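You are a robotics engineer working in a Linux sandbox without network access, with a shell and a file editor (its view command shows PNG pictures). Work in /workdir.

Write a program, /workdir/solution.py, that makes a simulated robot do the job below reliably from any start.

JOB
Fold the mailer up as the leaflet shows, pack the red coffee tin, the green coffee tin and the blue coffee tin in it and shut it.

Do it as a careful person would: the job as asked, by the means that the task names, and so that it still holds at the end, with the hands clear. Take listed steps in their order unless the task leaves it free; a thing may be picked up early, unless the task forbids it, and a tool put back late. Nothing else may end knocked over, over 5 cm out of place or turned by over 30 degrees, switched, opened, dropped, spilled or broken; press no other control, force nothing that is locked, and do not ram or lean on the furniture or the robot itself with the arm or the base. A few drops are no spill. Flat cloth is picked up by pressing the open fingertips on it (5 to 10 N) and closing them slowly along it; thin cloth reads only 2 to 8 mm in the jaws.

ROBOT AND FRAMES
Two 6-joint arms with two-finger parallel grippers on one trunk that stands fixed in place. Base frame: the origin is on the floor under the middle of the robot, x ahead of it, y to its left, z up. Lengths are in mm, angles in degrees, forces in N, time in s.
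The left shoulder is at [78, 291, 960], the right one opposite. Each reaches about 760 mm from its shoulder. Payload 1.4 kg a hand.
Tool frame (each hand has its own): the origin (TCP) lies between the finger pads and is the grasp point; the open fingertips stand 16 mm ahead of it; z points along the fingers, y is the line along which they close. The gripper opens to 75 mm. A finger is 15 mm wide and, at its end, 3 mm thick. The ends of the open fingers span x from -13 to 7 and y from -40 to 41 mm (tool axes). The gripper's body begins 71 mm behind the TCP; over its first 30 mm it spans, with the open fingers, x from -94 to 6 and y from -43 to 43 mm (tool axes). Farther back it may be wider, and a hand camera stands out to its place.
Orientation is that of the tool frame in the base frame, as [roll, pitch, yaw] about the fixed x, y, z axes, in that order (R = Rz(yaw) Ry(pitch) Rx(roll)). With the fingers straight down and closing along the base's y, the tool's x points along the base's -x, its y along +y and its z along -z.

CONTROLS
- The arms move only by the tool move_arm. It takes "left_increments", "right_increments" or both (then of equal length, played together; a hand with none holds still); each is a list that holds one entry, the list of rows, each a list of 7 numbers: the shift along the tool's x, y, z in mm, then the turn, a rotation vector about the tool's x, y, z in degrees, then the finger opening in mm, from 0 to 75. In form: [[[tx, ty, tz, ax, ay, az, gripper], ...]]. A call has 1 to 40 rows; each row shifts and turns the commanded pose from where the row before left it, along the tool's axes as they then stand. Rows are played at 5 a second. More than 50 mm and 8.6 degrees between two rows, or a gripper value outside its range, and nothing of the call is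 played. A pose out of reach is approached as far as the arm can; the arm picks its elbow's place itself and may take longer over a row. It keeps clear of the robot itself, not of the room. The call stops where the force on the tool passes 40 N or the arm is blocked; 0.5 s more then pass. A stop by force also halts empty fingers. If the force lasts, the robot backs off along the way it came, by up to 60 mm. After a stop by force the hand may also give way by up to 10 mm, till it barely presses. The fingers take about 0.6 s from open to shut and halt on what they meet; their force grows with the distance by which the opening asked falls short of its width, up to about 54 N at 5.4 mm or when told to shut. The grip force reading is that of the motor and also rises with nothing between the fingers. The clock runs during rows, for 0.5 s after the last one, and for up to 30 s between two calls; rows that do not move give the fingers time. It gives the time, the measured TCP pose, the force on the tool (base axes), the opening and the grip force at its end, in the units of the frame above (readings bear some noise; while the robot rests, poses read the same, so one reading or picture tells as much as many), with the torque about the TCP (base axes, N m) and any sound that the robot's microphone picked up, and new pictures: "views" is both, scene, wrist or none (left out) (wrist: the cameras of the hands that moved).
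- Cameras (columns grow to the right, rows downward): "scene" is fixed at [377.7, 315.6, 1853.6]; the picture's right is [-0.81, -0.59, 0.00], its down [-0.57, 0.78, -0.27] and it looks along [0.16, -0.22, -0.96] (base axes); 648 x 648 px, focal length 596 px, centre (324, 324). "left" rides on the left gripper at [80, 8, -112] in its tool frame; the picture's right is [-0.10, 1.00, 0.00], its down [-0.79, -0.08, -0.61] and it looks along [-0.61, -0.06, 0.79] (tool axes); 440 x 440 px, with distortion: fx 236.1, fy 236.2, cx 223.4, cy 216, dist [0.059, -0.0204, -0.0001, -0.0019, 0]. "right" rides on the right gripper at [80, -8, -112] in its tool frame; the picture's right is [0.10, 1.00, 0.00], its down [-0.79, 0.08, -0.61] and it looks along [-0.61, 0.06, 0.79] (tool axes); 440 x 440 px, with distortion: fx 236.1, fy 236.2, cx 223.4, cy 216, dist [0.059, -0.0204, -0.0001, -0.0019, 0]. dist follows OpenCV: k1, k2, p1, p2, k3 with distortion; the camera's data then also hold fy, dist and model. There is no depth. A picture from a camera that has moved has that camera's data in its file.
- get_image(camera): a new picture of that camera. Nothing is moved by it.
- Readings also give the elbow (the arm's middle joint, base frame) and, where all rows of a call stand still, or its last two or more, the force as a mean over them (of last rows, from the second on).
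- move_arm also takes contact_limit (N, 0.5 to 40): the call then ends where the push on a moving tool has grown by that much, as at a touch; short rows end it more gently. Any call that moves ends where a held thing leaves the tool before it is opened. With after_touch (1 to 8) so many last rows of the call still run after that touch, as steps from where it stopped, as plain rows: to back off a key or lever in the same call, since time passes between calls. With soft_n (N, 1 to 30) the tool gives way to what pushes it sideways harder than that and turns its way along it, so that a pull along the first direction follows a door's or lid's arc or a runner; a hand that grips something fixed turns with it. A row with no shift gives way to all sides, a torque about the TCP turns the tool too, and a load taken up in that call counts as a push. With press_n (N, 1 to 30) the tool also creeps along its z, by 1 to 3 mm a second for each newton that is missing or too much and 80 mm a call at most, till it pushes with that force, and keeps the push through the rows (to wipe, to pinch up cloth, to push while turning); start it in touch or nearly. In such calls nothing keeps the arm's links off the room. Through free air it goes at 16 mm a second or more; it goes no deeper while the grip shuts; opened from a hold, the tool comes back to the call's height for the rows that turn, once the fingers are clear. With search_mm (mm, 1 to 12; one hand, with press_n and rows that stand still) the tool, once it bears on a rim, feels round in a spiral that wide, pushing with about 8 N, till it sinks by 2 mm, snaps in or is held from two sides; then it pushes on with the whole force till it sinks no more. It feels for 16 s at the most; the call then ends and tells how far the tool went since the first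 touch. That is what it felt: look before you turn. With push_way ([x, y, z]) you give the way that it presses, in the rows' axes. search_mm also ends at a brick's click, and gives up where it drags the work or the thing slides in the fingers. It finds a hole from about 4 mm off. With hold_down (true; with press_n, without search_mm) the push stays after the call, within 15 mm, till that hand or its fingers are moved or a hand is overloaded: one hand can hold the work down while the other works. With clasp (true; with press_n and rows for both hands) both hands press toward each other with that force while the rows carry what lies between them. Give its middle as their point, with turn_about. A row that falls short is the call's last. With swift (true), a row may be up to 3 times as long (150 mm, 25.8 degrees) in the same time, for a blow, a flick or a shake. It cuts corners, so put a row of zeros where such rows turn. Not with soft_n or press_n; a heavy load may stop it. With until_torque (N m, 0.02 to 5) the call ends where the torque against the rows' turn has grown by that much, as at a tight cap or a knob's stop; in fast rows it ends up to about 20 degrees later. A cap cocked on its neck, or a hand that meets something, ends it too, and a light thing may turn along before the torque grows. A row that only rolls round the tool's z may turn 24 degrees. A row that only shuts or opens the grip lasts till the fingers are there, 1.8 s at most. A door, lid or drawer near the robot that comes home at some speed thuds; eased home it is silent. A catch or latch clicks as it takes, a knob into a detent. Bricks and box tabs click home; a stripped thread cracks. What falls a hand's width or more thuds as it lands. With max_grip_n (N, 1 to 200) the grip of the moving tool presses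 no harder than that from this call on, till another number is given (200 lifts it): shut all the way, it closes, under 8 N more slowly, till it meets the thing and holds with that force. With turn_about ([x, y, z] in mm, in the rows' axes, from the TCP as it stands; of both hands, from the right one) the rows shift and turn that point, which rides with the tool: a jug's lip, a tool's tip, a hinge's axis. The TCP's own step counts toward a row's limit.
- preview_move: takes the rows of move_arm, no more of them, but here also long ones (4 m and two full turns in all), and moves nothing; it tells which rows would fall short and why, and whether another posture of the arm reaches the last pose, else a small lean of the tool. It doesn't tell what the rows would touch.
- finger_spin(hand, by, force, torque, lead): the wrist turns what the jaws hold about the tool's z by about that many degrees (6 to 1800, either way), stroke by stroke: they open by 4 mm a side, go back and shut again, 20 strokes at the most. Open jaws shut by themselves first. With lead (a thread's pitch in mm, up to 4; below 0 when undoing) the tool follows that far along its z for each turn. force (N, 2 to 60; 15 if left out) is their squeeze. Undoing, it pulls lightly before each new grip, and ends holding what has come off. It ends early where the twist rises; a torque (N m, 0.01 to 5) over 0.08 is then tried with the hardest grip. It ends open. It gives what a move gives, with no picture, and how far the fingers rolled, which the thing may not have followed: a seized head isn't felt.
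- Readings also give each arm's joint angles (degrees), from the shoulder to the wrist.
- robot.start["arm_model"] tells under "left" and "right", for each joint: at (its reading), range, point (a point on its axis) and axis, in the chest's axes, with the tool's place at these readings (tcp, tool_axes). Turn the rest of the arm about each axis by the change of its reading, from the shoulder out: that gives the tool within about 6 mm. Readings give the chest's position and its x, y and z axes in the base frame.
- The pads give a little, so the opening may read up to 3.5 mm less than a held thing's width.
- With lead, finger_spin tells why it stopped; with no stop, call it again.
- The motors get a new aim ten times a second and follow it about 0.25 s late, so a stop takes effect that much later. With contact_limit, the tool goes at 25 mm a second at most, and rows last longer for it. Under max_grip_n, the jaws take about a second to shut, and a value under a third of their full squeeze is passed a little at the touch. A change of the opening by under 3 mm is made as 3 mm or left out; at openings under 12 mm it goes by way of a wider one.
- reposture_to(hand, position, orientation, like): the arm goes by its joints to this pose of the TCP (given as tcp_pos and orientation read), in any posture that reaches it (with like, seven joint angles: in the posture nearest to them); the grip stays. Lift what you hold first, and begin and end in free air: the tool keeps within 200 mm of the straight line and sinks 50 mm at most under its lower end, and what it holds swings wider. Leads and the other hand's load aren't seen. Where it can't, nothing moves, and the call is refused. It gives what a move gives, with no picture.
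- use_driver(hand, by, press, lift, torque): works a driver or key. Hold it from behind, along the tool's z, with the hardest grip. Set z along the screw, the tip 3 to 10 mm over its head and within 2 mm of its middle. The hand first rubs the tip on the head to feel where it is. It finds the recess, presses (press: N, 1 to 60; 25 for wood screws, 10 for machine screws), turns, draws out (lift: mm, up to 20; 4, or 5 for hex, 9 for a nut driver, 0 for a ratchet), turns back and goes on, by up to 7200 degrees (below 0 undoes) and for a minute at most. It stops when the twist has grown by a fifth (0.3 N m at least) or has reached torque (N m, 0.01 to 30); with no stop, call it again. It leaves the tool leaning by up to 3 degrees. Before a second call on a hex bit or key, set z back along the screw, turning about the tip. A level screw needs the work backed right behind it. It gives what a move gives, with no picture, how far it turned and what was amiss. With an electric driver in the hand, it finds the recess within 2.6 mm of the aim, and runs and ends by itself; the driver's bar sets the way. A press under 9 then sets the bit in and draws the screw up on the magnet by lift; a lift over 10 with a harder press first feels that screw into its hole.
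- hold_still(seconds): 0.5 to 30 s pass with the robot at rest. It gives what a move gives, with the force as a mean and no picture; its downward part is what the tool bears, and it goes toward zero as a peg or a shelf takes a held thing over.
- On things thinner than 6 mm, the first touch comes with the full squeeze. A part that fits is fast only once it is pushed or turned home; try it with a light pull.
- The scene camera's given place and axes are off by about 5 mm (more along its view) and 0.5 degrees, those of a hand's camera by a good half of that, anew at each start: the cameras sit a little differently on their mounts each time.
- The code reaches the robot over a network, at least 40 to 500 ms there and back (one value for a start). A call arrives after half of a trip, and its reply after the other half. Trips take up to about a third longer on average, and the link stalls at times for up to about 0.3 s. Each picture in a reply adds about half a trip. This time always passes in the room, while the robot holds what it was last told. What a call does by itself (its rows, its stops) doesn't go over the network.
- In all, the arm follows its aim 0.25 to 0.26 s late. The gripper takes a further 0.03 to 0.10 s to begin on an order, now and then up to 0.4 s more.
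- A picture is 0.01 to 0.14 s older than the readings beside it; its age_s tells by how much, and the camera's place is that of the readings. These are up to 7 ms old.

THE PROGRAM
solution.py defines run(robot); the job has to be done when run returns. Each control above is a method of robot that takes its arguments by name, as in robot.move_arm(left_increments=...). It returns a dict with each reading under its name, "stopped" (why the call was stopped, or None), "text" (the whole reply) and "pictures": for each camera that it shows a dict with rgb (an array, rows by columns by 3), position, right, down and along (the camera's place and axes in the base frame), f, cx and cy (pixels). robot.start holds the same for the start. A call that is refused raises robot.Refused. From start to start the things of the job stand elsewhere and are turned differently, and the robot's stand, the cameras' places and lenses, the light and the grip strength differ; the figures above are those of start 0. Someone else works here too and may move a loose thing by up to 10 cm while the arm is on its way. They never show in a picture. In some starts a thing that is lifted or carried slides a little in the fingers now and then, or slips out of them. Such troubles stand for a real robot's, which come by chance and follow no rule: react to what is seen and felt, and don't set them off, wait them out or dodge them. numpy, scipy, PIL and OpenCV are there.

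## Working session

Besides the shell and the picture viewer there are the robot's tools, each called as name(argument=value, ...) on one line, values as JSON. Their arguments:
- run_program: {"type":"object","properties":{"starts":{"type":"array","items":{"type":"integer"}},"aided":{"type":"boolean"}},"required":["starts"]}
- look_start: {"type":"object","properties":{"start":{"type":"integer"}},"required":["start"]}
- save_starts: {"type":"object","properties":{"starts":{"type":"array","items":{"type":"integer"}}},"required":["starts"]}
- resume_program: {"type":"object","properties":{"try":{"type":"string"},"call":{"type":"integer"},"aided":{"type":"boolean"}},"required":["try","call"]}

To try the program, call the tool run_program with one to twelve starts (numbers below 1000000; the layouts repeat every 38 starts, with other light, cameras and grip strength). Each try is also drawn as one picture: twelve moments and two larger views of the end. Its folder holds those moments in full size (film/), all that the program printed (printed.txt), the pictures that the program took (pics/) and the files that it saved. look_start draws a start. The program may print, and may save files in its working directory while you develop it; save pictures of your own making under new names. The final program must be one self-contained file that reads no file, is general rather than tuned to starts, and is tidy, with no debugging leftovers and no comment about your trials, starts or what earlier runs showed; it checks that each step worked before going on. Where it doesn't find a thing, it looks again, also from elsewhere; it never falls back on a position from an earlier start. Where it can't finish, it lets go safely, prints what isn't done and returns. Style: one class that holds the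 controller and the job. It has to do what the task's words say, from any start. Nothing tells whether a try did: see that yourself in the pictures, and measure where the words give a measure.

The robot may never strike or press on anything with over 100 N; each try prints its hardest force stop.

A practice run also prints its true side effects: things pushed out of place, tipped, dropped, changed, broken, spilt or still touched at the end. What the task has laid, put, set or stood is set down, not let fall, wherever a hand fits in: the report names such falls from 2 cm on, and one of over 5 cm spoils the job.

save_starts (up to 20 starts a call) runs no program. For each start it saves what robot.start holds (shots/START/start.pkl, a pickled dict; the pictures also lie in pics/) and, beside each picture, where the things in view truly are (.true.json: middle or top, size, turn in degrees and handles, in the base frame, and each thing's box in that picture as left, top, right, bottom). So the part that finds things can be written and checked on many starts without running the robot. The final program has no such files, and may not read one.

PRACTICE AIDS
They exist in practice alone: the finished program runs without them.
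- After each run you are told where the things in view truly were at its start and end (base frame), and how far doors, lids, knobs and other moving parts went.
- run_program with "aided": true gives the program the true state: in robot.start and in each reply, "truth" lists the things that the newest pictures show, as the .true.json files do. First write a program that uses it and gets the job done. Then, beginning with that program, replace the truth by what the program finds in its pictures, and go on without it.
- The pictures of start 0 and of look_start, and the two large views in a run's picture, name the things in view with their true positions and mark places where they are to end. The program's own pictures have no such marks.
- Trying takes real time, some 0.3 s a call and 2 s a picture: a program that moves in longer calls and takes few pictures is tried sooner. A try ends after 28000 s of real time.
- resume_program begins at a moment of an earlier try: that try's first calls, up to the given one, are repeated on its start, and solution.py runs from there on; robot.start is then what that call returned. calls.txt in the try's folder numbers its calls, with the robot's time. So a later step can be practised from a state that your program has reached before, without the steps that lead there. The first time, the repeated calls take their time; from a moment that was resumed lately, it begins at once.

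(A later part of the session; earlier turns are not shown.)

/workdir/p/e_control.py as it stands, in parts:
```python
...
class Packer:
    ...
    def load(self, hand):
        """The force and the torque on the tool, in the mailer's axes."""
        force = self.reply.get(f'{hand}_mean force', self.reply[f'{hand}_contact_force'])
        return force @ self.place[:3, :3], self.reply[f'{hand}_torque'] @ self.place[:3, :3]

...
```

```bash
cd /workdir; cat p/b_vision.py p/c_things.py; cat w/dev.py w/mock.py
```

```text
# ---------------------------------------------------------------- seeing the mailer

STEP, RIM, LINE = range(3)   # any sharp change; flat card against wood; a thin dark line
Edges = namedtuple('Edges', 'index at lift along out kind')


def camera_pose(picture):
    u, _, v = np.linalg.svd(np.column_stack([picture['right'], picture['down'], picture['along']]))
    return pose(picture['position'], u @ v)


def project(picture, camera, points):
    c = (points - camera[:3, 3]) @ camera[:3, :3]
    x, y = (np.clip(c[..., i] / np.maximum(c[..., 2], 1), -1.5, 1.5) for i in (0, 1))
    if 'dist' in picture:
        k1, k2, p1, p2, k3 = picture['dist']
        r = np.minimum(x * x + y * y, 2)
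        g = 1 + r * (k1 + r * (k2 + r * k3))
        x, y = x * g + 2 * p1 * x * y + p2 * (r + 2 * x * x), y * g + p1 * (r + 2 * y * y) + 2 * p2 * x * y
    return np.stack([picture['f'] * x + picture['cx'] - .5,
                     picture.get('fy', picture['f']) * y + picture['cy'] - .5], -1)


def sample(image, pixels):
    q = pixels.reshape(len(pixels), -1, 2).astype(np.float32)
    return cv2.remap(image, q, None, cv2.INTER_LINEAR).reshape(*pixels.shape[:-1], -1)


def with_layers(picture):
    """Adds log brightness, log red over blue, and a mask of what is brown as wood and card are."""
    rgb = cv2.GaussianBlur(picture['rgb'].astype(np.float32), (0, 0), .6) + 4
    light, tint = np.log(rgb.sum(2)), np.log(rgb[..., 0] / rgb[..., 2])
    brown = (cv2.GaussianBlur(tint, (0, 0), 1.2) > .25) & (rgb.sum(2) > 90)
    brown = cv2.morphologyEx(brown.astype(np.uint8), cv2.MORPH_CLOSE, np.ones((7, 7), np.uint8))
    brown = cv2.erode(brown, np.ones((5, 5), np.uint8), borderValue=0)
    return dict(picture, layers=np.dstack([light, tint, brown.astype(np.float32)]))


def card_before(frames, eye, points):
    """How far before each point the eye's ray meets each panel; -inf where it misses."""
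    R, origin = frames[:, :3, :3], frames[:, None, :3, 3]
    e, p = (eye - origin) @ R, (points - origin) @ R
    t = (HALF_CARD - e[..., 2]) / (p[..., 2] - e[..., 2] + 1e-9)
    hit = e + t[..., None] * (p - e)
    inside = (hit @ OUTWARD.transpose(0, 2, 1) < dot(OUTLINES, OUTWARD)[:, None] + .5).all(2)
    return np.where(inside & (t > 0), (1 - t) * norm(points - eye, axis=1), -np.inf)


def visible_edges(fold, eye):
    """The marks that an eye sees of the mailer folded thus, and what each should look like."""
    frames = panel_frames(fold)
    at = mark_points(frames)
    out = dot(frames[MARK_PANEL, :3, :3], MARK_OUT[:, None])
    face, beyond = frames[MARK_PANEL, :3, 2], frames[MARK_BEYOND, :3, 2]
    along, sight = np.cross(face, out), unit(eye - at)
    seen = (card_before(frames, eye, at).max(0) < 2) & (abs(dot(along, sight)) < .85)
    past = card_before(frames, eye, at + 4 * out)
    slit = MARK_CUT & (abs(past) < 1).any(0)
    rim = MARK_CUT & np.isinf(past).all(0) & (face[:, 2] > .995) & (at[:, 2] < 15)
    crease = ~MARK_CUT & (dot(face, beyond) > cos(30))
    face, beyond = (n * np.sign(dot(n, sight))[:, None] for n in (face, beyond))
    lift = HALF_CARD * (face + beyond) / np.maximum(1 + dot(face, beyond), 1)[:, None]
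    lift[MARK_CUT & ~rim & ~slit & (dot(out, sight) > 0)] = 0
    lift[slit] += HALF_CARD * out[slit]
    for hand in HANDS:
        for name, way in (('top', 1), ('inner', -1)):   # these two creases show as one band
            twin = crease & (MARK_PANEL == NAMES.index(f'{hand} {name}'))
            lift[twin] -= 3.4 * way * out[twin]
    kind = np.select([slit | crease, rim], [LINE, RIM], STEP)
    return Edges(np.nonzero(seen)[0], *(a[seen] for a in (at, lift, along, out, kind)))


def edge_answers(picture, camera, edges, reach):
    """How well each mark is matched at offsets across it (NaN where it is covered).

    Also gives the offsets, the marks' pixels, and the pixels per mm across them.
    """
    at = edges.at + edges.lift
    pixel = project(picture, camera, at)
    along = project(picture, camera, at + edges.along) - pixel
    across = unit(along[:, ::-1] * [1, -1])
    across *= np.where(dot(project(picture, camera, at + edges.out) - pixel, across) < 0, -1, 1)[:, None]
    across *= picture['f'] / np.maximum((at - camera[:3, 3]) @ camera[:3, 2], 50)[:, None]
    offsets = np.arange(-reach - 8, reach + 8.1, .5)
    grid = (pixel[:, None, None] + across[:, None, None] * offsets[:, None, None]
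            + along[:, None, None] * np.linspace(-4, 4, 7)[:, None])
    light, tint, brown = np.moveaxis(sample(picture['layers'], grid).mean(2), -1, 0)
    smooth = ndimage.gaussian_filter1d
    rim = smooth(tint, 3, order=1) * 62
    step = np.sqrt(smooth((smooth(light, 2, order=1) * 30) ** 2 + (rim * .6) ** 2, 3))
    line = smooth(light, 4, order=2) * 420
    answer = np.choose(edges.kind[:, None], [step, rim, line])
    answer[ndimage.minimum_filter1d(brown, 17) < .99] = np.nan
    return answer[:, 16:-16], offsets[16:-16], pixel, across


def support(picture, camera, fold, slack=1.5):
    """For each mark, from -1 where the picture denies it to 1 where it shows it; NaN if hidden."""
    edges = visible_edges(fold, camera[:3, 3])
    votes = np.full(len(MARK_AT), np.nan)
    if len(edges.index):
        answer = edge_answers(picture, camera, edges, slack)[0].max(1)
        votes[edges.index] = 2 * np.clip(answer, 0, 1) - 1
    return votes


def search_place(picture, camera, fold, reach, turns, cell=2.):
    """The shift and turn along the table that best lay the mailer's low edges on the picture."""
    eye, r = camera[:3, 3], int(reach / cell)
    middle = r + int(380 / cell)
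    ticks = np.arange(-middle, middle + 1) * cell
    plane = np.stack(np.broadcast_arrays(ticks, ticks[:, None], 3.), -1)
    light, tint, brown = np.moveaxis(sample(picture['layers'], project(picture, camera, plane)), -1, 0)
    brown = ndimage.minimum_filter(brown, 5) > .99

    def slope(layer, *order):
        return ndimage.gaussian_filter(layer, 2.4 / cell, order=order) / cell ** sum(order)

    tx, ty, lx, ly = slope(tint, 0, 1), slope(tint, 1, 0), slope(light, 0, 1), slope(light, 1, 0)
    lxx, lxy, lyy = slope(light, 0, 2), slope(light, 1, 1), slope(light, 2, 0)
    maps = {}

    def answers(kind, sector):
        if (kind, sector) not in maps:
            c, s = cos(sector * 22.5), sin(sector * 22.5)
            rim = (c * tx + s * ty) * 45
            a = (np.hypot((c * lx + s * ly) * 22, rim * .6) if kind == STEP else
                 rim if kind == RIM else np.maximum((c * c * lxx + 2 * c * s * lxy + s * s * lyy) * 150, 0))
            a = np.where(brown, np.clip(a, -1, 1) - .25 * (kind != RIM), 0).astype(np.float32)
            maps[kind, sector] = cv2.GaussianBlur(a, (0, 0), 1)
        return maps[kind, sector]

    def onto_plane(points):
        return (eye + (points - eye) * (eye[2] - 3) / (eye[2] - points[:, 2:]))[:, :2]

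    edges = visible_edges(fold, eye)
    low = edges.at[:, 2] < 80
    best = (-np.inf,)
    for turn in turns:
        at, along, out = (a[low] @ rot(Z, turn).T for a in (edges.at + edges.lift, edges.along, edges.out))
        spot = onto_plane(at)
        across = (onto_plane(at + along) - spot)[:, ::-1] * [1, -1]
        across *= np.where(dot(across, out[:, :2]) < 0, -1, 1)[:, None]
        sectors = np.round(np.degrees(np.arctan2(across[:, 1], across[:, 0])) / 22.5).astype(int) % 16
        cells = np.clip(np.round(spot / cell).astype(int) + middle, r, 2 * middle - r)
        total = sum(answers(k, s)[j - r:j + r + 1, i - r:i + r + 1]
                    for k, s, (i, j) in zip(edges.kind[low], sectors, cells))
        j, i = np.unravel_index(total.argmax(), total.shape)
        best = max(best, (total[j, i], (i - r) * cell, (j - r) * cell, turn))
    return pose([best[1], best[2], 0], rot(Z, best[3]))


def fit_edges(picture, model, spread, start=None, reaches=(10, 7, 5, 3, 3)):
    """Fits the numbers x of model(x) -> (camera, fold) to the picture; spread is their prior.

    Gives them with their covariance and the count of marks that agree.
    """
    x = np.zeros(len(spread)) if start is None else np.array(start, float)
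    prior = np.diag(1. / np.square(spread))
    weight, agree = prior, 0
    for reach in reaches:
        camera, fold = model(x)
        edges = visible_edges(fold, camera[:3, 3])
        answer, offsets, pixel, across = edge_answers(picture, camera, edges, reach)
        answer = np.nan_to_num(answer)
        rows = np.arange(len(answer))
        peak = np.clip(((np.clip(answer, 0, 1.5) + .05 * answer) * np.exp(-.5 * (offsets / reach) ** 2)).argmax(1),
                       1, len(offsets) - 2)
        a, b, c = (answer[rows, peak + k] for k in (-1, 0, 1))
        found = offsets[peak] + .5 * np.clip(.5 * (a - c) / np.minimum(a - 2 * b + c, -1e-6), -2, 2)
        trust = np.clip(b, 0, 1) ** 2 * (b > .3) * (abs(found) < reach - .5)
        gap = found * norm(across, axis=1)

        def moved(dx):
            camera, fold = model(x + dx)
            points = mark_points(panel_frames(fold), edges.index) + edges.lift
            return dot(project(picture, camera, points) - pixel, unit(across))

        J = np.array([moved(dx) / .01 for dx in np.eye(len(x)) * .01]).T
        dx, scale = np.zeros(len(x)), max(.7, reach / 4)
        for _ in range(8):
            w = trust / (1 + ((gap - J @ dx) / scale) ** 2)
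            weight = J.T * w @ J + prior
            dx = np.linalg.solve(weight, J.T * w @ gap - prior @ x)
        x, agree = x + dx, int(((abs(gap - J @ dx) < 1) & (trust > 0)).sum())
    return x, inv(weight), agree


def fit_camera(picture, camera, spread):
    """The camera's true pose over the flat blank, from a near guess."""
    x, covariance, agree = fit_edges(picture, lambda x: (camera @ motion(x), {}), spread)
    return camera @ motion(x), covariance, agree


def search_creases(picture, camera, fold, doubt):
    """Tries each doubtful crease through its angles, from the floor outward."""
    fold, expected = dict(fold), fold
    for name in NAMES:
        if doubt.get(name, 0) > 4:
            span = min(3 * doubt[name], 120)
            step = 1.5 if name in ('back', 'lid') else 3
            angles = np.unique(np.clip(expected[name] + np.arange(-span, span + .1, step), -70, 140))
            scores = [np.nansum(support(picture, camera, {**fold, name: a}, 3) + .4)
                      - ((a - expected[name]) / doubt[name]) ** 2 for a in angles]
            fold[name] = angles[np.argmax(scores)]
    return fold


def fit_mailer(picture, camera, place, fold, doubt, reach):
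    """The mailer's place and creases, from a guess and the doubt about each crease.

    Also gives how well each crease was seen (its standard error) and the share of marks that agree.
    """
    names = list(doubt)
    place = place @ search_place(picture, inv(place) @ camera, fold, reach, np.arange(-reach / 6, reach / 6 + 1, 2))

    def model(x):
        return (inv(place @ pose([x[0], x[1], 0], rot(Z, x[2]))) @ camera,
                {**fold, **{k: fold[k] + a for k, a in zip(names, x[3:])}})

    spread = np.r_[10, 10, 3, [doubt[k] for k in names]]
    x = np.zeros(len(spread))
    for reaches in ((7, 5), (5, 4, 3, 3)):
        view, guess = model(x)
        guess = search_creases(picture, view, guess, doubt)
        x[3:] = [guess[k] - fold[k] for k in names]
        x, covariance, agree = fit_edges(picture, model, spread, x, reaches)
    view, found = model(x)
    shown = np.isfinite(support(picture, view, found)).sum()
    errors = dict(zip(names, np.sqrt(np.diag(covariance))[3:]))
    return camera @ inv(view), found, errors, agree / max(shown, 60)


# ---------------------------------------------------------------- seeing the other things

TIN_RADIUS, TIN_HEIGHT, BOARD_HEIGHT = 27.5, 37., 10.
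COLOURS = ('red', 'green', 'blue')


def top_view(picture, camera, xs, ys, z):
    """The log colours that the picture shows on a level plane; 0 outside it."""
    rgb = cv2.GaussianBlur(picture['rgb'].astype(np.float32), (0, 0), .7) + 4
    plane = np.stack(np.broadcast_arrays(xs[:, None], ys, TABLE + z), -1)
    return sample(np.log(rgb), project(picture, camera, plane))


def find_lids(picture, camera, xs, ys, z, count):
    """The likeliest tins with their lids at height z, each as (score, place, colour)."""
    cell = xs[1] - xs[0]
    ticks = np.arange(-int(36 / cell), int(36 / cell) + 1) * cell
    radius, bearing = np.hypot(ticks, ticks[:, None]), np.arctan2(ticks, ticks[:, None])
    top, foot = (top_view(picture, camera, xs, ys, level) for level in (z, z - TIN_HEIGHT))
    glare = np.log(np.median(picture['rgb'][..., 0]) + 4.)

    def painted(view):
        r, g, b = np.moveaxis(view, -1, 0)
        signs = [(r - g) - 1.3 * (g - b) - .1, np.minimum(g - r, g - b) - .03, b - r - .2,
                 np.minimum(b - glare, b - r + .3)]
        return np.clip(8 * np.max(signs, 0) + .5, 0, 1) * (view.max(2) > 3)

    def mean(layer, weights):
        return cv2.filter2D(layer.astype(np.float32), -1, (weights / weights.sum()).astype(np.float32))

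    dx, dy = (ndimage.gaussian_filter(top.min(2), 1.2 / cell, order=o) / cell for o in ((1, 0), (0, 1)))
    ring = np.exp(-.5 * ((radius - TIN_RADIUS + 2) / 2) ** 2)
    rim = [mean(np.minimum(10 * abs(dx * np.cos(a) + dy * np.sin(a)), 1), ring * (np.cos(bearing - a) > cos(15)))
           for a in np.arange(12) * np.pi / 6]
    rim = np.sort(rim, 0)[:10].mean(0)
    score = (.6 * mean(painted(top), radius < 23) + .2 * mean(painted(foot), radius < 23)
             - .7 * mean(painted(top), abs(radius - 33) < 2) + .6 * rim)
    grid, eye = np.stack(np.broadcast_arrays(xs[:, None], ys), -1), camera[:3, 3]
    lids = []
    for _ in range(count):
        near = norm(grid - grid.reshape(-1, 2)[score.argmax()], axis=-1)
        place = grid.reshape(-1, 2)[np.where(near < 5, rim + .5 * score, -9).argmax()]
        colour = np.median(top[near < 22], 0)
        lids.append((score.max(), place, colour - colour.mean()))
        for depth in (0, TIN_HEIGHT):
            shown = place + (eye[:2] - place) * depth / (eye[2] - TABLE - z + depth)
            score[norm(grid - shown, axis=-1) < (50 if depth == 0 else 25)] = -9
    return lids


def find_leaflet(picture, camera):
    """The outline of the white stand behind the mailer, as it shows on the table, or None."""
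    xs, ys = np.arange(300, 1000, 4.), np.arange(-400, 700, 4.)
    view = top_view(picture, camera, xs, ys, 0)
    tint, light = view[..., 0] - view[..., 2], view.mean(2)
    table = (xs[:, None] < 650) & (light > 0)
    white = (tint < .4 * np.median(tint[table])) & (light > np.median(light[table]) - .3) & (xs[:, None] > 600)
    white = ndimage.binary_closing(ndimage.binary_opening(white, iterations=2), iterations=2)
    labels, count = ndimage.label(white)
    if not count:
        return None
    i, j = np.nonzero(labels == 1 + np.bincount(labels[white] - 1).argmax())
    hull = cv2.convexHull(np.column_stack([xs[i], ys[j]]).astype(np.float32))[:, 0]
    corners = cv2.approxPolyDP(hull, 4, True)[:, 0].astype(float)
    return corners if len(corners) > 2 else None


def find_fingertip(picture, guess):
    """The middle of the last bit of the dark finger whose end lies near this pixel, or None."""
    x0, y0 = int(guess[0]) - 22, int(guess[1]) - 20
    grey = picture['rgb'][y0:y0 + 46, x0:x0 + 45].astype(np.float32).sum(2)
    dark, bright = np.percentile(grey[-8:], 10), np.median(grey[:8])
    square = np.ones((3, 3))
    labels, _ = ndimage.label(ndimage.binary_opening(grey < dark + .4 * (bright - dark), square), square)
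    foot = labels[-2][labels[-2] > 0]
    if bright < 2 * dark + 30 or not len(foot):
        return None
    finger = labels == np.bincount(foot).argmax()
    top = finger.any(1).argmax()
    near = ndimage.binary_dilation(finger, square, 2)
    around, core = ndimage.binary_dilation(near, square, 2) & ~near, ndimage.binary_erosion(finger, square)
    around[top + 8:], core[top + 10:] = False, False
    if not 4 <= top <= 34 or not core.any():
        return None
    dark, bright = np.median(grey[core]), np.median(grey[around])
    cover = np.clip((bright - grey) / max(bright - dark, 1), 0, 1) * near
    rows = np.arange(47)
    depth = np.interp(45 * (picture['f'] / 236) ** 2, np.r_[0, np.cumsum(cover.sum(1))] + rows * 1e-6, rows)
    return np.array([x0, y0]) + ndimage.center_of_mass(np.clip(depth - rows[:-1], 0, 1)[:, None] * cover)[::-1]

import pickle,json,time,sys,glob
def long_name(n):
    n=n[7:].replace('outer wall','wall').replace('wall top','top').replace('inner wall','inner').replace('front wall','front').replace('back wall','back').replace('tuck flap','tuck').replace('lid wing','wing')
    return n
def short(k): return {'front':'FW','back':'BW','lid':'L','tuck':'TF'}.get(k) or k[0].upper()+{'front ear':'FE','back ear':'BE','wall':'OW','top':'WT','inner':'IW','wing':'WG'}[k.split(' ',1)[1]]
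def truth_of(things,fold):
    M=None
    for t in things or []:
        if t['name']=='mailer': M=on_table(*t['centre'][:2],t['yaw'])
        elif 'now' in t: fold[long_name(t['name'])]=t['now']
    return M
def draw(pic,camera,fold,s=2,box=None):
    im=cv2.resize(pic['rgb'][:,:,::-1],None,fx=s,fy=s,interpolation=cv2.INTER_CUBIC); e=visible_edges(fold,camera[:3,3]); v=support(pic,camera,fold)[e.index]
    for p,a in zip(project(pic,camera,e.at+e.lift),v): cv2.circle(im,tuple(int(x) for x in (p+.5)*s),1,(255,0,0) if np.isnan(a) else (0,255,0) if a>0 else (0,0,255),-1)
    if box:
        c=((project(pic,camera,np.array([[0,40,50.]]))[0]+.5)*s).astype(int); im=cv2.getRectSubPix(im,(box,box),tuple(map(float,c)))
    return im
"""Offline stand-in: perfect tracking, no physics. usage: mock.py start"""
import sys,pickle,os,importlib.util,numpy as np
from scipy.spatial.transform import Rotation as Rot
LIM=float(os.environ.get('LIM',6))
class Mock:
    class Refused(Exception): pass
    def __init__(s,st):
        s.start=st; s.st=dict(st); s.t=0; s.st['truth']=[dict(t,now=15) if 'now' in t else t for t in __import__('json').load(open(f'/workdir/shots/{sys.argv[1]}/pics/000_scene.true.json'))['things']]
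    hits={}
    def check(s,tag,h,k,T,w,ang,M):
        import model
        for p,d in model.clear(h,T,w,ang,M).items():
            if d<(LIM if p not in('table','F') else 1.5) and d<s.hits.get((tag,h[0],p),(99,))[0]: s.hits[tag,h[0],p]=(round(d),k)
    def move_arm(s,**kw):
        if s.hits: print('near',*{f'{t}/{h}' for t,h,p in s.hits},*[f'{p}:{d}@{k}' for (t,h,p),(d,k) in s.hits.items()]); s.hits={}
        s.st=dict(s.st)
        for h in('left','right'):
            if h+'_increments' not in kw: continue
            p=np.array(s.st[h+'_tcp_pos']); R=Rot.from_euler('xyz',s.st[h+'_orientation'],degrees=True)
            rows=kw[h+'_increments'][0]; assert 1<=len(rows)<=40
            for r in rows:
                assert np.linalg.norm(r[:3])<=50 and np.linalg.norm(r[3:6])<=8.6 and 0<=r[6]<=75,r
                p=p+R.apply(r[:3]); R=R*Rot.from_rotvec(r[3:6],degrees=True)
            s.st[h+'_tcp_pos']=p; s.st[h+'_orientation']=R.as_euler('xyz',degrees=True); s.st[h+'_grip_width']=rows[-1][6]
        for h in('left','right'): s.st[h+'_grip_width']=max(s.st[h+'_grip_width'],0) if 'max_grip_n' not in kw or kw['max_grip_n']>100 else 68
        s.st['time_s']+=len(rows)*.2+.7
        return s.st
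    def get_image(s,camera): return s.st
    def hold_still(s,seconds): return s.st
if __name__=='__main__':
    st=pickle.load(open(f'/workdir/shots/{sys.argv[1]}/start.pkl','rb'))
    sp=importlib.util.spec_from_file_location('sol','/workdir/solution.py'); m=importlib.util.module_from_spec(sp); sp.loader.exec_module(m)
    os.makedirs('/tmp/mock',exist_ok=True); os.chdir('/tmp/mock'); r=Mock(st); m.run(r); print('mock time',round(r.st['time_s']))
```

```bash
cd /workdir; cat w/mk.sh w/lg.sh w/job.py w/res.py; ls runs; ls runs/048*; for r in 024 033 037 040; do d=$(ls -d runs/${r}*); echo $d; ls $d | head -20; done
```

```text
# usage: mk.sh start [try call]
cd /workdir
python3 - "$@" > w/res.py <<'P'
import sys,pickle,glob
print('RESUME=',repr(pickle.load(open(glob.glob(f'runs/{sys.argv[2]}_*/states.pkl')[0],'rb'))[int(sys.argv[3])]) if len(sys.argv)>2 else None)
P
cat w/res.py w/base2.py w/steps*.py w/job.py > solution.py; python3 w/mock.py ${1:-14}
cut -c1-${1:-150} $(ls -d /workdir/runs/* | tail -1)/log.txt | sed 's/,741.0//; s/tilt0//' | awk '/^time_s/{skip=1} /^[0-9]+ |^   truth|^  !!|^#/{skip=0} !skip' | sed -z 's/ *\n   truth/ |/g; s/  */ /g'
def job(b):
    b.sync(); shut(b); go_home(b); b.r.hold_still(seconds=10); b.look()
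RESUME= b'\x80\x04\x95\xb7\x08\x00\x00\x00\x00\x00\x00}\x94(\x8c\x03cmd\x94}\x94(\x8c\x04left\x94\x8c\x16numpy._core.multiarray\x94\x8c\x0c_reconstruct\x94\x93\x94\x8c\x05numpy\x94\x8c\x07ndarray\x94\x93\x94K\x00\x85\x94C\x01b\x94\x87\x94R\x94(K\x01K\x04K\x04\x86\x94h\x07\x8c\x05dtype\x94\x93\x94\x8c\x02f8\x94\x89\x88\x87\x94R\x94(K\x03\x8c\x01<\x94NNNJ\xff\xff\xff\xffJ\xff\xff\xff\xffK\x00t\x94b\x89C\x80,I!av1\xb3?\xd6\xf1Et+\x82\xef?\xf5\xe2\xd2\xb0\xe4.\xc4?pb\xce0\xa5\xcds@\xe8Ty4]\xb5\xed?tWn\x02\x04\xf4\x86\xbf\xc0\xcf\x8d\xc5\xad\xc5\xd7\xbf\x8f\x17\xe8\xac\x01\x07b@\xe7\x89\xb4f?K\xd7\xbf`~G\xbbjM\xc6?\xe8\xde\x9a\x9bmG\xed\xbf\xbe\xe1~\x91\xe7v\x87@\x00\x00\x00\x00\x00\x00\x00\x00\x00\x00\x00\x00\x00\x00\x00\x00\x00\x00\x00\x00\x00\x00\x00\x00\x00\x00\x00\x00\x00\x00\xf0?\x94t\x94b\x8c\x05right\x94h\x06h\tK\x00\x85\x94h\x0b\x87\x94R\x94(K\x01K\x04K\x04\x86\x94h\x10\x8c\x02f8\x94\x89\x88\x87\x94R\x94(K\x03h\x14NNNJ\xff\xff\xff\xffJ\xff\xff\xff\xffK\x00t\x94b\x89C\x80\xd3\xc9\'\xaauk\xe6?"\x96\xa6\xbfn\x00\xe2\xbf\xa6z\x8eU\x9c\x17\xdc?\xe1\x81\xc6o(\xc5y@\x0b\x9c\x85\xabbG\xe1\xbf\xf8w\x86\xaf\xc5=\x90\xbf\x1d\xa0Jn\xe2\xed\xea?\x8e\x0e\xeb\xa3\x93\xa2P\xc0\xac\xeaV\xdcH\xda\xdd\xbft\x1a\x83%\x95s\xea\xbf\x81#\x93\xbd\xd6&\xd4\xbf\x84\x9a0\x14\xb3\xe6\x8e@\x00\x00\x00\x00\x00\x00\x00\x00\x00\x00\x00\x00\x00\x00\x00\x00\x00\x00\x00\x00\x00\x00\x00\x00\x00\x00\x00\x00\x00\x00\xf0?\x94t\x94bu\x8c\x03des\x94}\x94(h\x03h\x06h\tK\x00\x85\x94h\x0b\x87\x94R\x94(K\x01K\x04K\x04\x86\x94h\x13\x89C\x80\xf2H}\x81!w\xcd?\xf0G\x8e\xed\x01A\xec?;\x8e\xa8r\x1d0\xda?\x87\xd6\x1d!?\xfdw@\x90\x92\xe6\x8ds\xc0\xeb?;5\xab\x08\xa7\xefr?\xbdM+b\x02\xdd\xdf\xbf8\x8e\x8f\xa6\xed\xc8Y@\x08\'mO\x1bA\xdc\xbfyP$t\xd2\x0b\xde?I\xf1\xb5\xdb\rx\xe8\xbf\xe9\xce\t\x89x\xc6\x88@\x00\x00\x00\x00\x00\x00\x00\x00\x00\x00\x00\x00\x00\x00\x00\x00\x00\x00\x00\x00\x00\x00\x00\x00\x00\x00\x00\x00\x00\x00\xf0?\x94t\x94bh\x18h\x06h\tK\x00\x85\x94h\x0b\x87\x94R\x94(K\x01K\x04K\x04\x86\x94h\x1f\x89C\x80A\rc\x94x\xc0\xe4?Wd\xe8\xfem\xb3\xe3\xbfn\xc5xh\xf0\xa6\xdc?\x04e\x8cQ\x8d\xd1y@+cs}\xfc>\xe2\xbf\xe6\xa8\xec\xfcVhj\xbf\x9d\xe5m\xdd\xc9I\xea?\xa6|\xefiu\xa8R\xc0\xdak\x85qd#\xe0\xbf\xd4c\xf4Sb7\xe9\xbf<\xfbP\x05\xaa\x99\xd6\xbf@\xdd\xe9\xb6\xc5|\x8e@\x00\x00\x00\x00\x00\x00\x00\x00\x00\x00\x00\x00\x00\x00\x00\x00\x00\x00\x00\x00\x00\x00\x00\x00\x00\x00\x00\x00\x00\x00\xf0?\x94t\x94bu\x8c\x04lead\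x94}\x94(h\x03h\x06h\tK\x00\x85\x94h\x0b\x87\x94R\x94(K\x01K\x06\x85\x94h\x13\x89C0\x00\x00\x00\x00\x00\x00\x00\x00\xefc\xc47\x05\x00\xf6?\xd1\x13$\x7f#\x0c\xfd?i\x06\xacg\x8b\x90/@E\x8f<;\x10\xb8\xc9\xbf\xdd=\xc50\xb6\xe0\x08\xc0\x94t\x94bh\x18h\x06h\tK\x00\x85\x94h\x0b\x87\x94R\x94(K\x01K\x06\x85\x94h\x1f\x89C0\x00\x00\x00\x00\x00\x00\x00\x00\x00\x00\x00\x00\x00\x00\x00\x00\x00\x00\x00\x00\x00\x00\x00\x00\x00\x00\x00\x00\x00\x00\x00\x00\x00\x00\x00\x00\x00\x00\x00\x00\x00\x00\x00\x00\x00\x00\x00\x00\x94t\x94bu\x8c\x04grip\x94}\x94(h\x03K\x00h\x18K$u\x8c\x01M\x94h\x06h\tK\x00\x85\x94h\x0b\x87\x94R\x94(K\x01K\x04K\x04\x86\x94h\x1f\x89C\x80j*\xb4VNru?\xf8\xd4\xb4@\xe3\xff\xef?\x00\x00\x00\x00\x00\x00\x00\x00\x07\xd0N\x17\xcd&y@\xf8\xd4\xb4@\xe3\xff\xef\xbf\x84*\xb4VNru?\x00\x00\x00\x00\x00\x00\x00\x00\xe1\xaa\xaf\x92W3E@\x00\x00\x00\x00\x00\x00\x00\x00\x00\x00\x00\x00\x00\x00\x00\x00\x00\x00\x00\x00\x00\x00\xf0?\x00\x00\x00\x00\x00 \x87@\x00\x00\x00\x00\x00\x00\x00\x00\x00\x00\x00\x00\x00\x00\x00\x00\x00\x00\x00\x00\x00\x00\x00\x00\x00\x00\x00\x00\x00\x00\xf0?\x94t\x94b\x8c\x01n\x94K\xfd\x8c\x02th\x94}\x94(hA}\x94(\x8c\x04name\x94\x8c\x06mailer\x94\x8c\x06centre\x94]\x94(G@yp\x00\x00\x00\x00\x00G@G\x80\x00\x00\x00\x00\x00G@\x87(\x00\x00\x00\x00\x00e\x8c\x04size\x94]\x94(G@k\x00\x00\x00\x00\x00\x00G@`\xa0\x00\x00\x00\x00\x00G@\x08\x00\x00\x00\x00\x00\x00e\x8c\x03yaw\x94G\xc0V\x00\x00\x00\x00\x00\x00\x8c\x04tilt\x94K\x00\x8c\nfoot_top_z\x94]\x94(G@\x87 \x00\x00\x00\x00\x00G@\x878\x00\x00\x00\x00\x00eu\x8c\x03ROW\x94G@Vffffff\x8c\x03LOW\x94G@Vffffff\x8c\x03RWT\x94G@T333333\x8c\x03LWT\x94G@T\x1333333\x8c\x03RIW\x94G@X\xa0\x00\x00\x00\x00\x00\x8c\x03LIW\x94G@X\xc0\x00\x00\x00\x00\x00\x8c\x03LBE\x94G@Vffffff\x8c\x03RBE\x94G@Vffffff\x8c\x03RFE\x94G@Vffffff\x8c\x03LFE\x94G@Vffffff\x8c\x02BW\x94G@V\xa0\x00\x00\x00\x00\x00\x8c\x03LWG\x94G@V\xd9\x99\x99\x99\x99\x9a\x8c\x03RWG\x94G@W\x0c\xcc\xcc\xcc\xcc\xcd\x8c\x02FW\x94G@V`\x00\x00\x00\x00\x00\x8c\x04_RIW\x94G@X\xa0\x00\x00\x00\x00\x00\x8c\x04_RWT\x94G@T\x1333333\x8c\x03_FW\x94G@V@\x00\x00\x00\x00\x00\x8c\x01L\x94G?\xf4\xcc\xcc\xcc\xcc\xcc\xcd\x8c\x04_LIW\x94G@X\xc0\x00\x00\x00\x00\x00\x8c\x04_LWT\x94G@T\x0c\xcc\xcc\xcc\xcc\xcd\x8c\x02TF\x94G@H\xf333333\x8c\x04_LWG\x94G@V\xd9\x99\x99\x99\x99\x9a\x8c\x02_L\x94G?\xf4\xcc\xcc\xcc\xcc\xcc\xcd\x8c\x03_BW\x94G@V\xa0\x00\x00\x00\x00\x00\x8c\x04_RFE\x94G@V\x86fffff\x8c\x04_RBE\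x94G@V\x86fffff\x8c\x04_LBE\x94G@V\x80\x00\x00\x00\x00\x00\x8c\x04_LFE\x94G@V\x80\x00\x00\x00\x00\x00\x8c\x04_RWG\x94G@W\x0c\xcc\xcc\xcc\xcc\xcd\x8c\x04_ROW\x94G@V`\x00\x00\x00\x00\x00\x8c\x04_LOW\x94G@Vffffff\x8c\x03_TF\x94G@H\xf333333u\x8c\x02dq\x94}\x94(h\x03h\x06h\tK\x00\x85\x94h\x0b\x87\x94R\x94(K\x01K\x06\x85\x94h\x10\x8c\x02f8\x94\x89\x88\x87\x94R\x94(K\x03h\x14NNNJ\xff\xff\xff\xffJ\xff\xff\xff\xffK\x00t\x94b\x89C0\xc3\xf5(\\\x8f\xc2\xf1\xbf{\x14\xaeG\xe1z\xc4\xbf\xb8\x1e\x85\xebQ\xb8\xe6?333333\xe3\xbf=\n\xd7\xa3p=\xfa?R\xb8\x1e\x85\xebQ\xf4\xbf\x94t\x94bh\x18h\x06h\tK\x00\x85\x94h\x0b\x87\x94R\x94(K\x01K\x06\x85\x94h~\x89C0H\xe1z\x14\xaeG\xe9\xbf)\\\x8f\xc2\xf5(\xe4?\x00\x00\x00\x00\x00\x00\x00\x00R\xb8\x1e\x85\xebQ\x00@\x9a\x99\x99\x99\x99\x99\xe9\xbf\x00\x00\x00\x00\x00\x00\xfc?\x94t\x94bu\x8c\x03ang\x94}\x94(\x8c\x02BW\x94KX\x8c\x02FW\x94KX\x8c\x03RFE\x94KZ\x8c\x03LFE\x94KZ\x8c\x03RBE\x94KZ\x8c\x03LBE\x94KZ\x8c\x03LWG\x94h\x04\x8c\x06scalar\x94\x93\x94h\x1fC\x08\x00\x00\x00\x00\x00\x00Y@\x94\x86\x94R\x94\x8c\x03ROW\x94KZ\x8c\x03RWT\x94KZ\x8c\x03RIW\x94KZ\x8c\x03LIW\x94G@T\x00\x00\x00\x00\x00\x00\x8c\x03LOW\x94KZ\x8c\x03LWT\x94G@T\x00\x00\x00\x00\x00\x00\x8c\x03RWG\x94h\x92h\x1fC\x08\x00\x00\x00\x00\x00\x00Y@\x94\x86\x94R\x94\x8c\x02TF\x94K4hgK\x03uu.'
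003_start13
004_start13
004_start14
005_start14
006_start14
007_start14
008_start14
009_start14
010_start14
011_start14
012_start14
013_start14
014_start14
015_start14
016_start14
017_start14
018_start14
019_start14
020_start14
021_start14
022_start14
023_start14
024_start14
025_start14
026_start14
027_start14
028_start14
029_start14
030_start14
031_start14
032_start14
033_start14
034_start14
035_start14
036_start14
037_start14
038_start14
039_start14
040_start14
041_start14
042_start14
043_start14
044_start14
045_start14
046_start14
047_start14
048_start14
calls.txt
film
film.png
log.pkl
log.txt
pics
printed.txt
solution.py
states.pkl
runs/024_start14
calls.txt
film
film.png
log.pkl
log.txt
pics
printed.txt
solution.py
states.pkl
runs/033_start14
calls.txt
film
film.png
log.pkl
log.txt
pics
printed.txt
solution.py
states.pkl
runs/037_start14
calls.txt
film
film.png
log.pkl
log.txt
pics
printed.txt
solution.py
states.pkl
runs/040_start14
calls.txt
film
film.png
log.pkl
log.txt
pics
printed.txt
solution.py
states.pkl
```

```bash
cd /workdir; python3 - <<'E'
import pickle,json
st=pickle.load(open('shots/0/start.pkl','rb'))
for k,v in st.items():
    if k in('pictures','arm_model'): continue
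    print(k,':',str(v)[:300])
print(st['pictures']['scene'].keys())
t=json.load(open('shots/0/pics/000_scene.true.json'))
for x in t['things'][:40]: print(str(x)[:260])
E
```

```text
stopped : None
text : time_s: 0.0
left_tcp_pos: [298.6, 150.5, 1011.6]
left_orientation: [180.0, 0.1, 179.9]
left_contact_force: [0.0, -0.5, 0.5]
left_torque: [-0.04, -0.01, 0.02]
left_grip_width: 75.0
left_grasp_force: 0.1
left_joint angles: [27.9, 10.8, 0.0, 85.5, 83.6, 90.1, 27.8]
left_elbow: [120.7, 268.1, 1219.0]
ri
time_s : 0.0
left_tcp_pos : [298.6, 150.5, 1011.6]
left_orientation : [180.0, 0.1, 179.9]
left_contact_force : [0.0, -0.5, 0.5]
left_torque : [-0.04, -0.01, 0.02]
left_grip_width : 75.0
left_grasp_force : 0.1
left_joint angles : [27.9, 10.8, 0.0, 85.5, 83.6, 90.1, 27.8]
left_elbow : [120.7, 268.1, 1219.0]
right_tcp_pos : [345.5, -501.7, 952.3]
right_orientation : [-179.4, -0.1, 179.8]
right_contact_force : [0.2, 0.5, -1.0]
right_torque : [0.01, -0.02, -0.03]
right_grip_width : 75.0
right_grasp_force : 0.1
right_joint angles : [-31.2, 25.4, 0.0, 79.7, 74.7, 90.6, -31.1]
right_elbow : [174.0, -369.0, 1198.0]
chest position : [0.0, -0.0, 960.2]
chest axes : [[1.0, 0.0004, 0.0], [-0.0004, 1.0, 0.0], [0.0, 0.0, 1.0]]
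dict_keys(['position', 'right', 'down', 'along', 'f', 'cx', 'cy', 'age_s', 'rgb'])
{'name': 'mailer', 'centre': [409.0, 267.0, 741.0], 'size': [216.0, 133.0, 3.0], 'yaw': -108.0, 'tilt': 0, 'foot_top_z': [740.0, 743.0], 'box': [257, 393, 395, 525]}
{'name': 'coffee tin', 'centre': [682.0, -241.0, 768.0], 'size': [55.0, 55.0, 37.0], 'yaw': -139.0, 'tilt': 0, 'foot_top_z': [750.0, 787.0], 'box': [352, 154, 379, 186]}
{'name': 'mailer inside', 'top': [413.0, 266.0, 743.0], 'size': [172.0, 106.0], 'yaw': -108.0}
{'name': 'coffee tin', 'centre': [609.0, -180.0, 768.0], 'size': [55.0, 55.0, 37.0], 'yaw': -130.0, 'tilt': 0, 'foot_top_z': [750.0, 787.0], 'box': [363, 195, 392, 228]}
{'name': 'coffee tin', 'centre': [536.0, -119.0, 768.0], 'size': [55.0, 55.0, 37.0], 'yaw': -121.0, 'tilt': 0, 'foot_top_z': [750.0, 787.0], 'box': [375, 238, 405, 271]}
{'name': 'mailer right front ear', 'centre': [275.0, 169.0, 741.0], 'handles': [[271.0, 144.0, 741.0]], 'moves': 'turns', 'axis': [-0.95, 0.31, 0.0], 'pivot': [283.0, 198.0, 741.0], 'now': -0.0, 'shut_open': [90.0, 0.0], 'box': [395, 449, 435, 481]}
{'name': 'mailer right outer wall', 'centre': [366.0, 134.0, 741.0], 'moves': 'turns', 'axis': [-0.95, 0.31, 0.0], 'pivot': [375.0, 164.0, 741.0], 'now': 0.0, 'shut_open': [90.0, 0.0], 'box': [352, 373, 405, 452]}
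{'name': 'mailer right wall top', 'centre': [355.0, 101.0, 741.0], 'moves': 'turns', 'axis': [-0.95, 0.31, 0.0], 'pivot': [356.0, 104.0, 741.0], 'now': 0.0, 'shut_open': [90.0, 0.0], 'box': [380, 373, 388, 383]}
{'name': 'mailer right inner wall', 'centre': [344.0, 68.0, 741.0], 'handles': [[337.0, 46.0, 741.0]], 'moves': 'turns', 'axis': [-0.95, 0.31, 0.0], 'pivot': [354.0, 98.0, 741.0], 'now': 0.0, 'shut_open': [90.0, 0.0], 'box': [383, 368, 395, 380]}
{'name': 'mailer front wall', 'centre': [316.0, 297.0, 741.0], 'moves': 'turns', 'axis': [0.31, 0.95, 0.0], 'pivot': [346.0, 288.0, 741.0], 'now': 0.0, 'shut_open': [90.0, 0.0], 'box': [300, 453, 415, 554]}
{'name': 'mailer right back ear', 'centre': [459.0, 109.0, 741.0], 'handles': [[448.0, 87.0, 741.0]], 'moves': 'turns', 'axis': [-0.95, 0.31, 0.0], 'pivot': [470.0, 137.0, 741.0], 'now': 0.0, 'shut_open': [90.0, 0.0], 'box': [332, 356, 375, 393]}
{'name': 'mailer back wall', 'centre': [502.0, 237.0, 741.0], 'moves': 'turns', 'axis': [-0.31, -0.95, 0.0], 'pivot': [472.0, 247.0, 741.0], 'now': -0.0, 'shut_open': [90.0, 0.0], 'box': [239, 367, 351, 461]}
{'name': 'mailer right lid wing', 'centre': [558.0, 92.0, 741.0], 'handles': [[565.0, 66.0, 741.0]], 'moves': 'turns', 'axis': [-0.95, 0.31, 0.0], 'pivot': [562.0, 115.0, 741.0], 'now': 0.0, 'shut_open': [90.0, 0.0], 'box': [291, 311, 334, 368]}
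{'name': 'mailer left front ear', 'centre': [358.0, 425.0, 741.0], 'handles': [[370.0, 447.0, 741.0]], 'moves': 'turns', 'axis': [0.95, -0.31, 0.0], 'pivot': [347.0, 397.0, 741.0], 'now': -0.0, 'shut_open': [90.0, 0.0], 'box': [273, 525, 320, 567]}
{'name': 'mailer left outer wall', 'centre': [452.0, 400.0, 741.0], 'moves': 'turns', 'axis': [0.95, -0.31, 0.0], 'pivot': [442.0, 370.0, 741.0], 'now': 0.0, 'shut_open': [90.0, 0.0], 'box': [227, 462, 299, 547]}
{'name': 'mailer lid', 'centre': [594.0, 207.0, 741.0], 'moves': 'turns', 'axis': [-0.31, -0.95, 0.0], 'pivot': [532.0, 227.0, 741.0], 'now': 0.0, 'shut_open': [90.0, 0.0], 'box': [204, 317, 328, 430]}
```

```bash
cd /workdir; for r in 025 027 030 033 034 035 036 037 038 039 040 041 043 045 046 047 048; do d=$(ls -d runs/${r}*); echo "== $d"; awk '/^def job/{buf=""} {buf=buf"\n"$0} END{print buf}' $d/solution.py | tail -n +3 | cut -c1-260; done
```

```text
== runs/025_start14
    backwall(b)
== runs/027_start14
    backwall(b)
    frontwall(b)
    b.go('park',left=park('left'),right=park('right'),joint=True,views='scene')
== runs/030_start14
    backwall(b)
    b.go('park',left=park('left'),right=park('right'),joint=True,quiet=True)
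    drag(b,415,130,-90,v0=-40)
    frontwall(b)
    side(b,'right'); side(b,'left')
    b.go('park',left=park('left'),right=park('right'),joint=True,views='scene')
    closeflap(b,'right')
    b.go('park',left=park('left'),right=park('right'),joint=True,views='scene')
== runs/033_start14
    backwall(b)
    b.go('park',left=park('left'),right=park('right'),joint=True,quiet=True)
    drag(b,415,130,-90,v0=-40)
    frontwall(b)
    side(b,'right'); side(b,'left')
    b.go('park',left=park('left'),right=park('right'),joint=True,views='scene')
    closeflap(b,'right')
    b.go('park',left=park('left'),right=park('right'),joint=True,views='scene')
== runs/034_start14
    def show(t):
        r=b.look(); b.p('#',t,r.get('time_s'),{x['name'][7:]:x['now'] for x in r['truth'] if x['name'][7:] in('front wall','back wall','right front ear','lid')})
    show('a')
    for i in range(4): b.r.hold_still(seconds=12); b.n+=1; show('w')
    unhold(b,'left',(-40,0,110)); show('un')
    b.go('park',left=park('left'),right=park('right'),joint=True); show('park')
    h='right'; Q=lambda a,r=50: W(P([40,-66.5-r*cs(a)-5,1.5+r*sn(a)],FL(h,25,15)),0)
    hold(b,'left',-40,-5,FL('left',30),F=15,z=130); show('hold')
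    b.go('n',right=[T_of([0,0,60])@Q(60).T],joint=True)
    b.go('n',right=[Q(60),Q(85),Q(110)],step=10,hold=1); show('pushed')
    b.go('n',right=[Q(85),Q(60),T_of([0,0,60])@Q(60).T],step=10); show('rel')
    for i in range(3): b.r.hold_still(seconds=12); b.n+=1; show('w')
== runs/035_start14
    b.ang=dict(BW=86,FW=91,RFE=-40,LFE=-40,RBE=-31,LBE=-31,LWG=20,RIW=11,LIW=11)
    unhold(b,'left',(-40,-30,120))
    side(b,'right'); side(b,'left')
    hold_in(b,'left',-50,F=18)
    nudge(b,'right',1); go_home(b,'right'); nudge(b,'right',-1); go_home(b,'right')
    flap(b,'right'); flap_off(b,'right')
== runs/036_start14
    b.ang=dict(BW=86,FW=91,RFE=-40,LFE=-40,RBE=-31,LBE=-31,LWG=20,RIW=11,LIW=11)
    unhold(b,'left',(-40,-30,120)); b.sync()
    side(b,'right'); side(b,'left')
    hold_in(b,'left',-50,F=18)
    nudge(b,'right',1); go_home(b,'right'); nudge(b,'right',-1); go_home(b,'right')
    flap(b,'right'); flap_off(b,'right')
== runs/037_start14
    b.ang=dict(BW=86,FW=91,RFE=-40,LFE=-40,RBE=-31,LBE=-31,LWG=20,RIW=11,LIW=11)
    unhold(b,'left',(-40,-30,120)); b.sync()
    side(b,'right'); side(b,'left')
    hold_in(b,'left',-50,F=18)
    nudge(b,'right',1); go_home(b,'right'); nudge(b,'right',-1); go_home(b,'right')
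    flap(b,'right'); flap_off(b,'right')
== runs/038_start14
    h='right'
    def show(): b.p('#',b.last[h+'_grasp_force'],b.last[h+'_grip_width'],b.last.get('sound'),b.last['text'][:0])
    show()
    b.go('wait',right=W(grip=0),hold=8,max_grip_n=30,views='scene'); show()
    b.go('lift',right=W(T_of([0,0,8])@b.aim(h),0),hold=5,views='scene'); show()
    b.go('40',right=W(grip=0),hold=8,max_grip_n=42,views='scene'); show()
    b.go('54',right=W(grip=0),hold=8,max_grip_n=200,views='scene'); show()
    flap_off(b,h)
== runs/039_start14
    h='right'
    def show(): b.p('#',b.last[h+'_grasp_force'],b.last[h+'_grip_width'],b.last.get('sound'))
    T=T_of([0,0,8])@b.aim(h)
    b.go('lift',right=W(T,0),hold=3,views='scene',max_grip_n=30); show()
    for a in(6,12,18,0,-6):
        b.go('roll%d'%a,right=W(about([110,0,29],[0,1,0],a)@T,0),ang=2,hold=3,views='scene'); show()
    b.go('54',right=W(T,0),hold=8,max_grip_n=200,views='scene'); show()
    flap_off(b,h)
== runs/040_start14
    h='right'
    def show(): b.p('#',b.last[h+'_grasp_force'],b.last[h+'_grip_width'],b.last.get('sound'))
    T=b.aim(h)
    b.go('light',right=W(T,0),hold=3,views='scene',max_grip_n=14); show()
    for F in(10,18,25):
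        b.go('down%d'%F,right=W(T,0,[0,0,-F],TIP),step=4,hold=3,views='scene'); show()
    b.go('open',right=W(T,30),hold=3,views='scene',max_grip_n=200); show()
    flap_off(b,h)
== runs/041_start14
    b.ang=dict(BW=88,FW=88,RFE=90,LFE=80,RBE=90,LBE=80,LWG=18,ROW=90,RWT=90,RIW=90,LIW=11)
    hold_out(b,'left'); go_home(b); b.sync()
    hold_in(b,'right',35,F=18)
    flap(b,'left'); hold_out(b,'right'); slide(b,406,40,-90,'left'); flap_off(b,'left'); go_home(b,'left',views='scene'); b.sync()
    for p,spot in(((488,-280,768),(-62,0)),((579,-307,768),(62,0)),((670,-334,768),(0,0))):
        tin(b,(GAUGE@np.r_[p,1])[:3],spot)
    go_home(b,views='scene')
== runs/043_start14
    wing(b,'right'); go_home(b,'right'); unhold_tin(b,'left'); b.sync()
    hold_tin(b,'right',65); wing(b,'left'); go_home(b,'left'); unhold_tin(b,'right'); b.look(); b.sync()
    hold_rim(b,'right'); shut(b); unhold(b,'right',(60,0,50)); go_home(b); b.r.hold_still(seconds=5); b.look()
== runs/045_start14
    b.ang=dict(BW=88,FW=88,RFE=90,LFE=80,RBE=90,LBE=80,LWG=18,ROW=90,RWT=90,RIW=90,LIW=11)
    hold_out(b,'left'); go_home(b); b.sync()
    hold_in(b,'right',35,F=18); flatten(b,'left')
    flap(b,'left'); hold_out(b,'right'); slide(b,406,40,-90,'left'); flap_off(b,'left'); go_home(b,'left',views='scene'); b.sync()
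    for p,spot in(((488,-280,768),(-58,-12)),((579,-307,768),(58,-12)),((670,-334,768),(0,5))):
        tin(b,(GAUGE@np.r_[p,1])[:3],spot); b.sync()
    go_home(b); hold_tin(b,'left',-58,-12); tuck(b)
    wing(b,'right'); go_home(b,'right'); unhold_tin(b,'left'); b.sync()
    hold_tin(b,'right',58,-12); wing(b,'left'); go_home(b,'left'); unhold_tin(b,'right'); b.look(); b.sync()
    hold_rim(b,'right'); shut(b); unhold(b,'right',(60,0,50)); go_home(b); b.r.hold_still(seconds=5); b.look()
== runs/046_start14
    go_home(b); hold_tin(b,'right',58); wing(b,'left'); go_home(b,'left'); unhold_tin(b,'right'); b.look(); b.sync()
    hold_tin(b,'left',-56); wing(b,'right'); b.sync(); tuck(b); shut(b); go_home(b); b.r.hold_still(seconds=5); b.look()
== runs/047_start14
    b.sync(); tuck(b); unhold_tin(b,'left'); shut(b); go_home(b); b.r.hold_still(seconds=10); b.look()
== runs/048_start14
    b.sync(); shut(b); go_home(b); b.r.hold_still(seconds=10); b.look()
```

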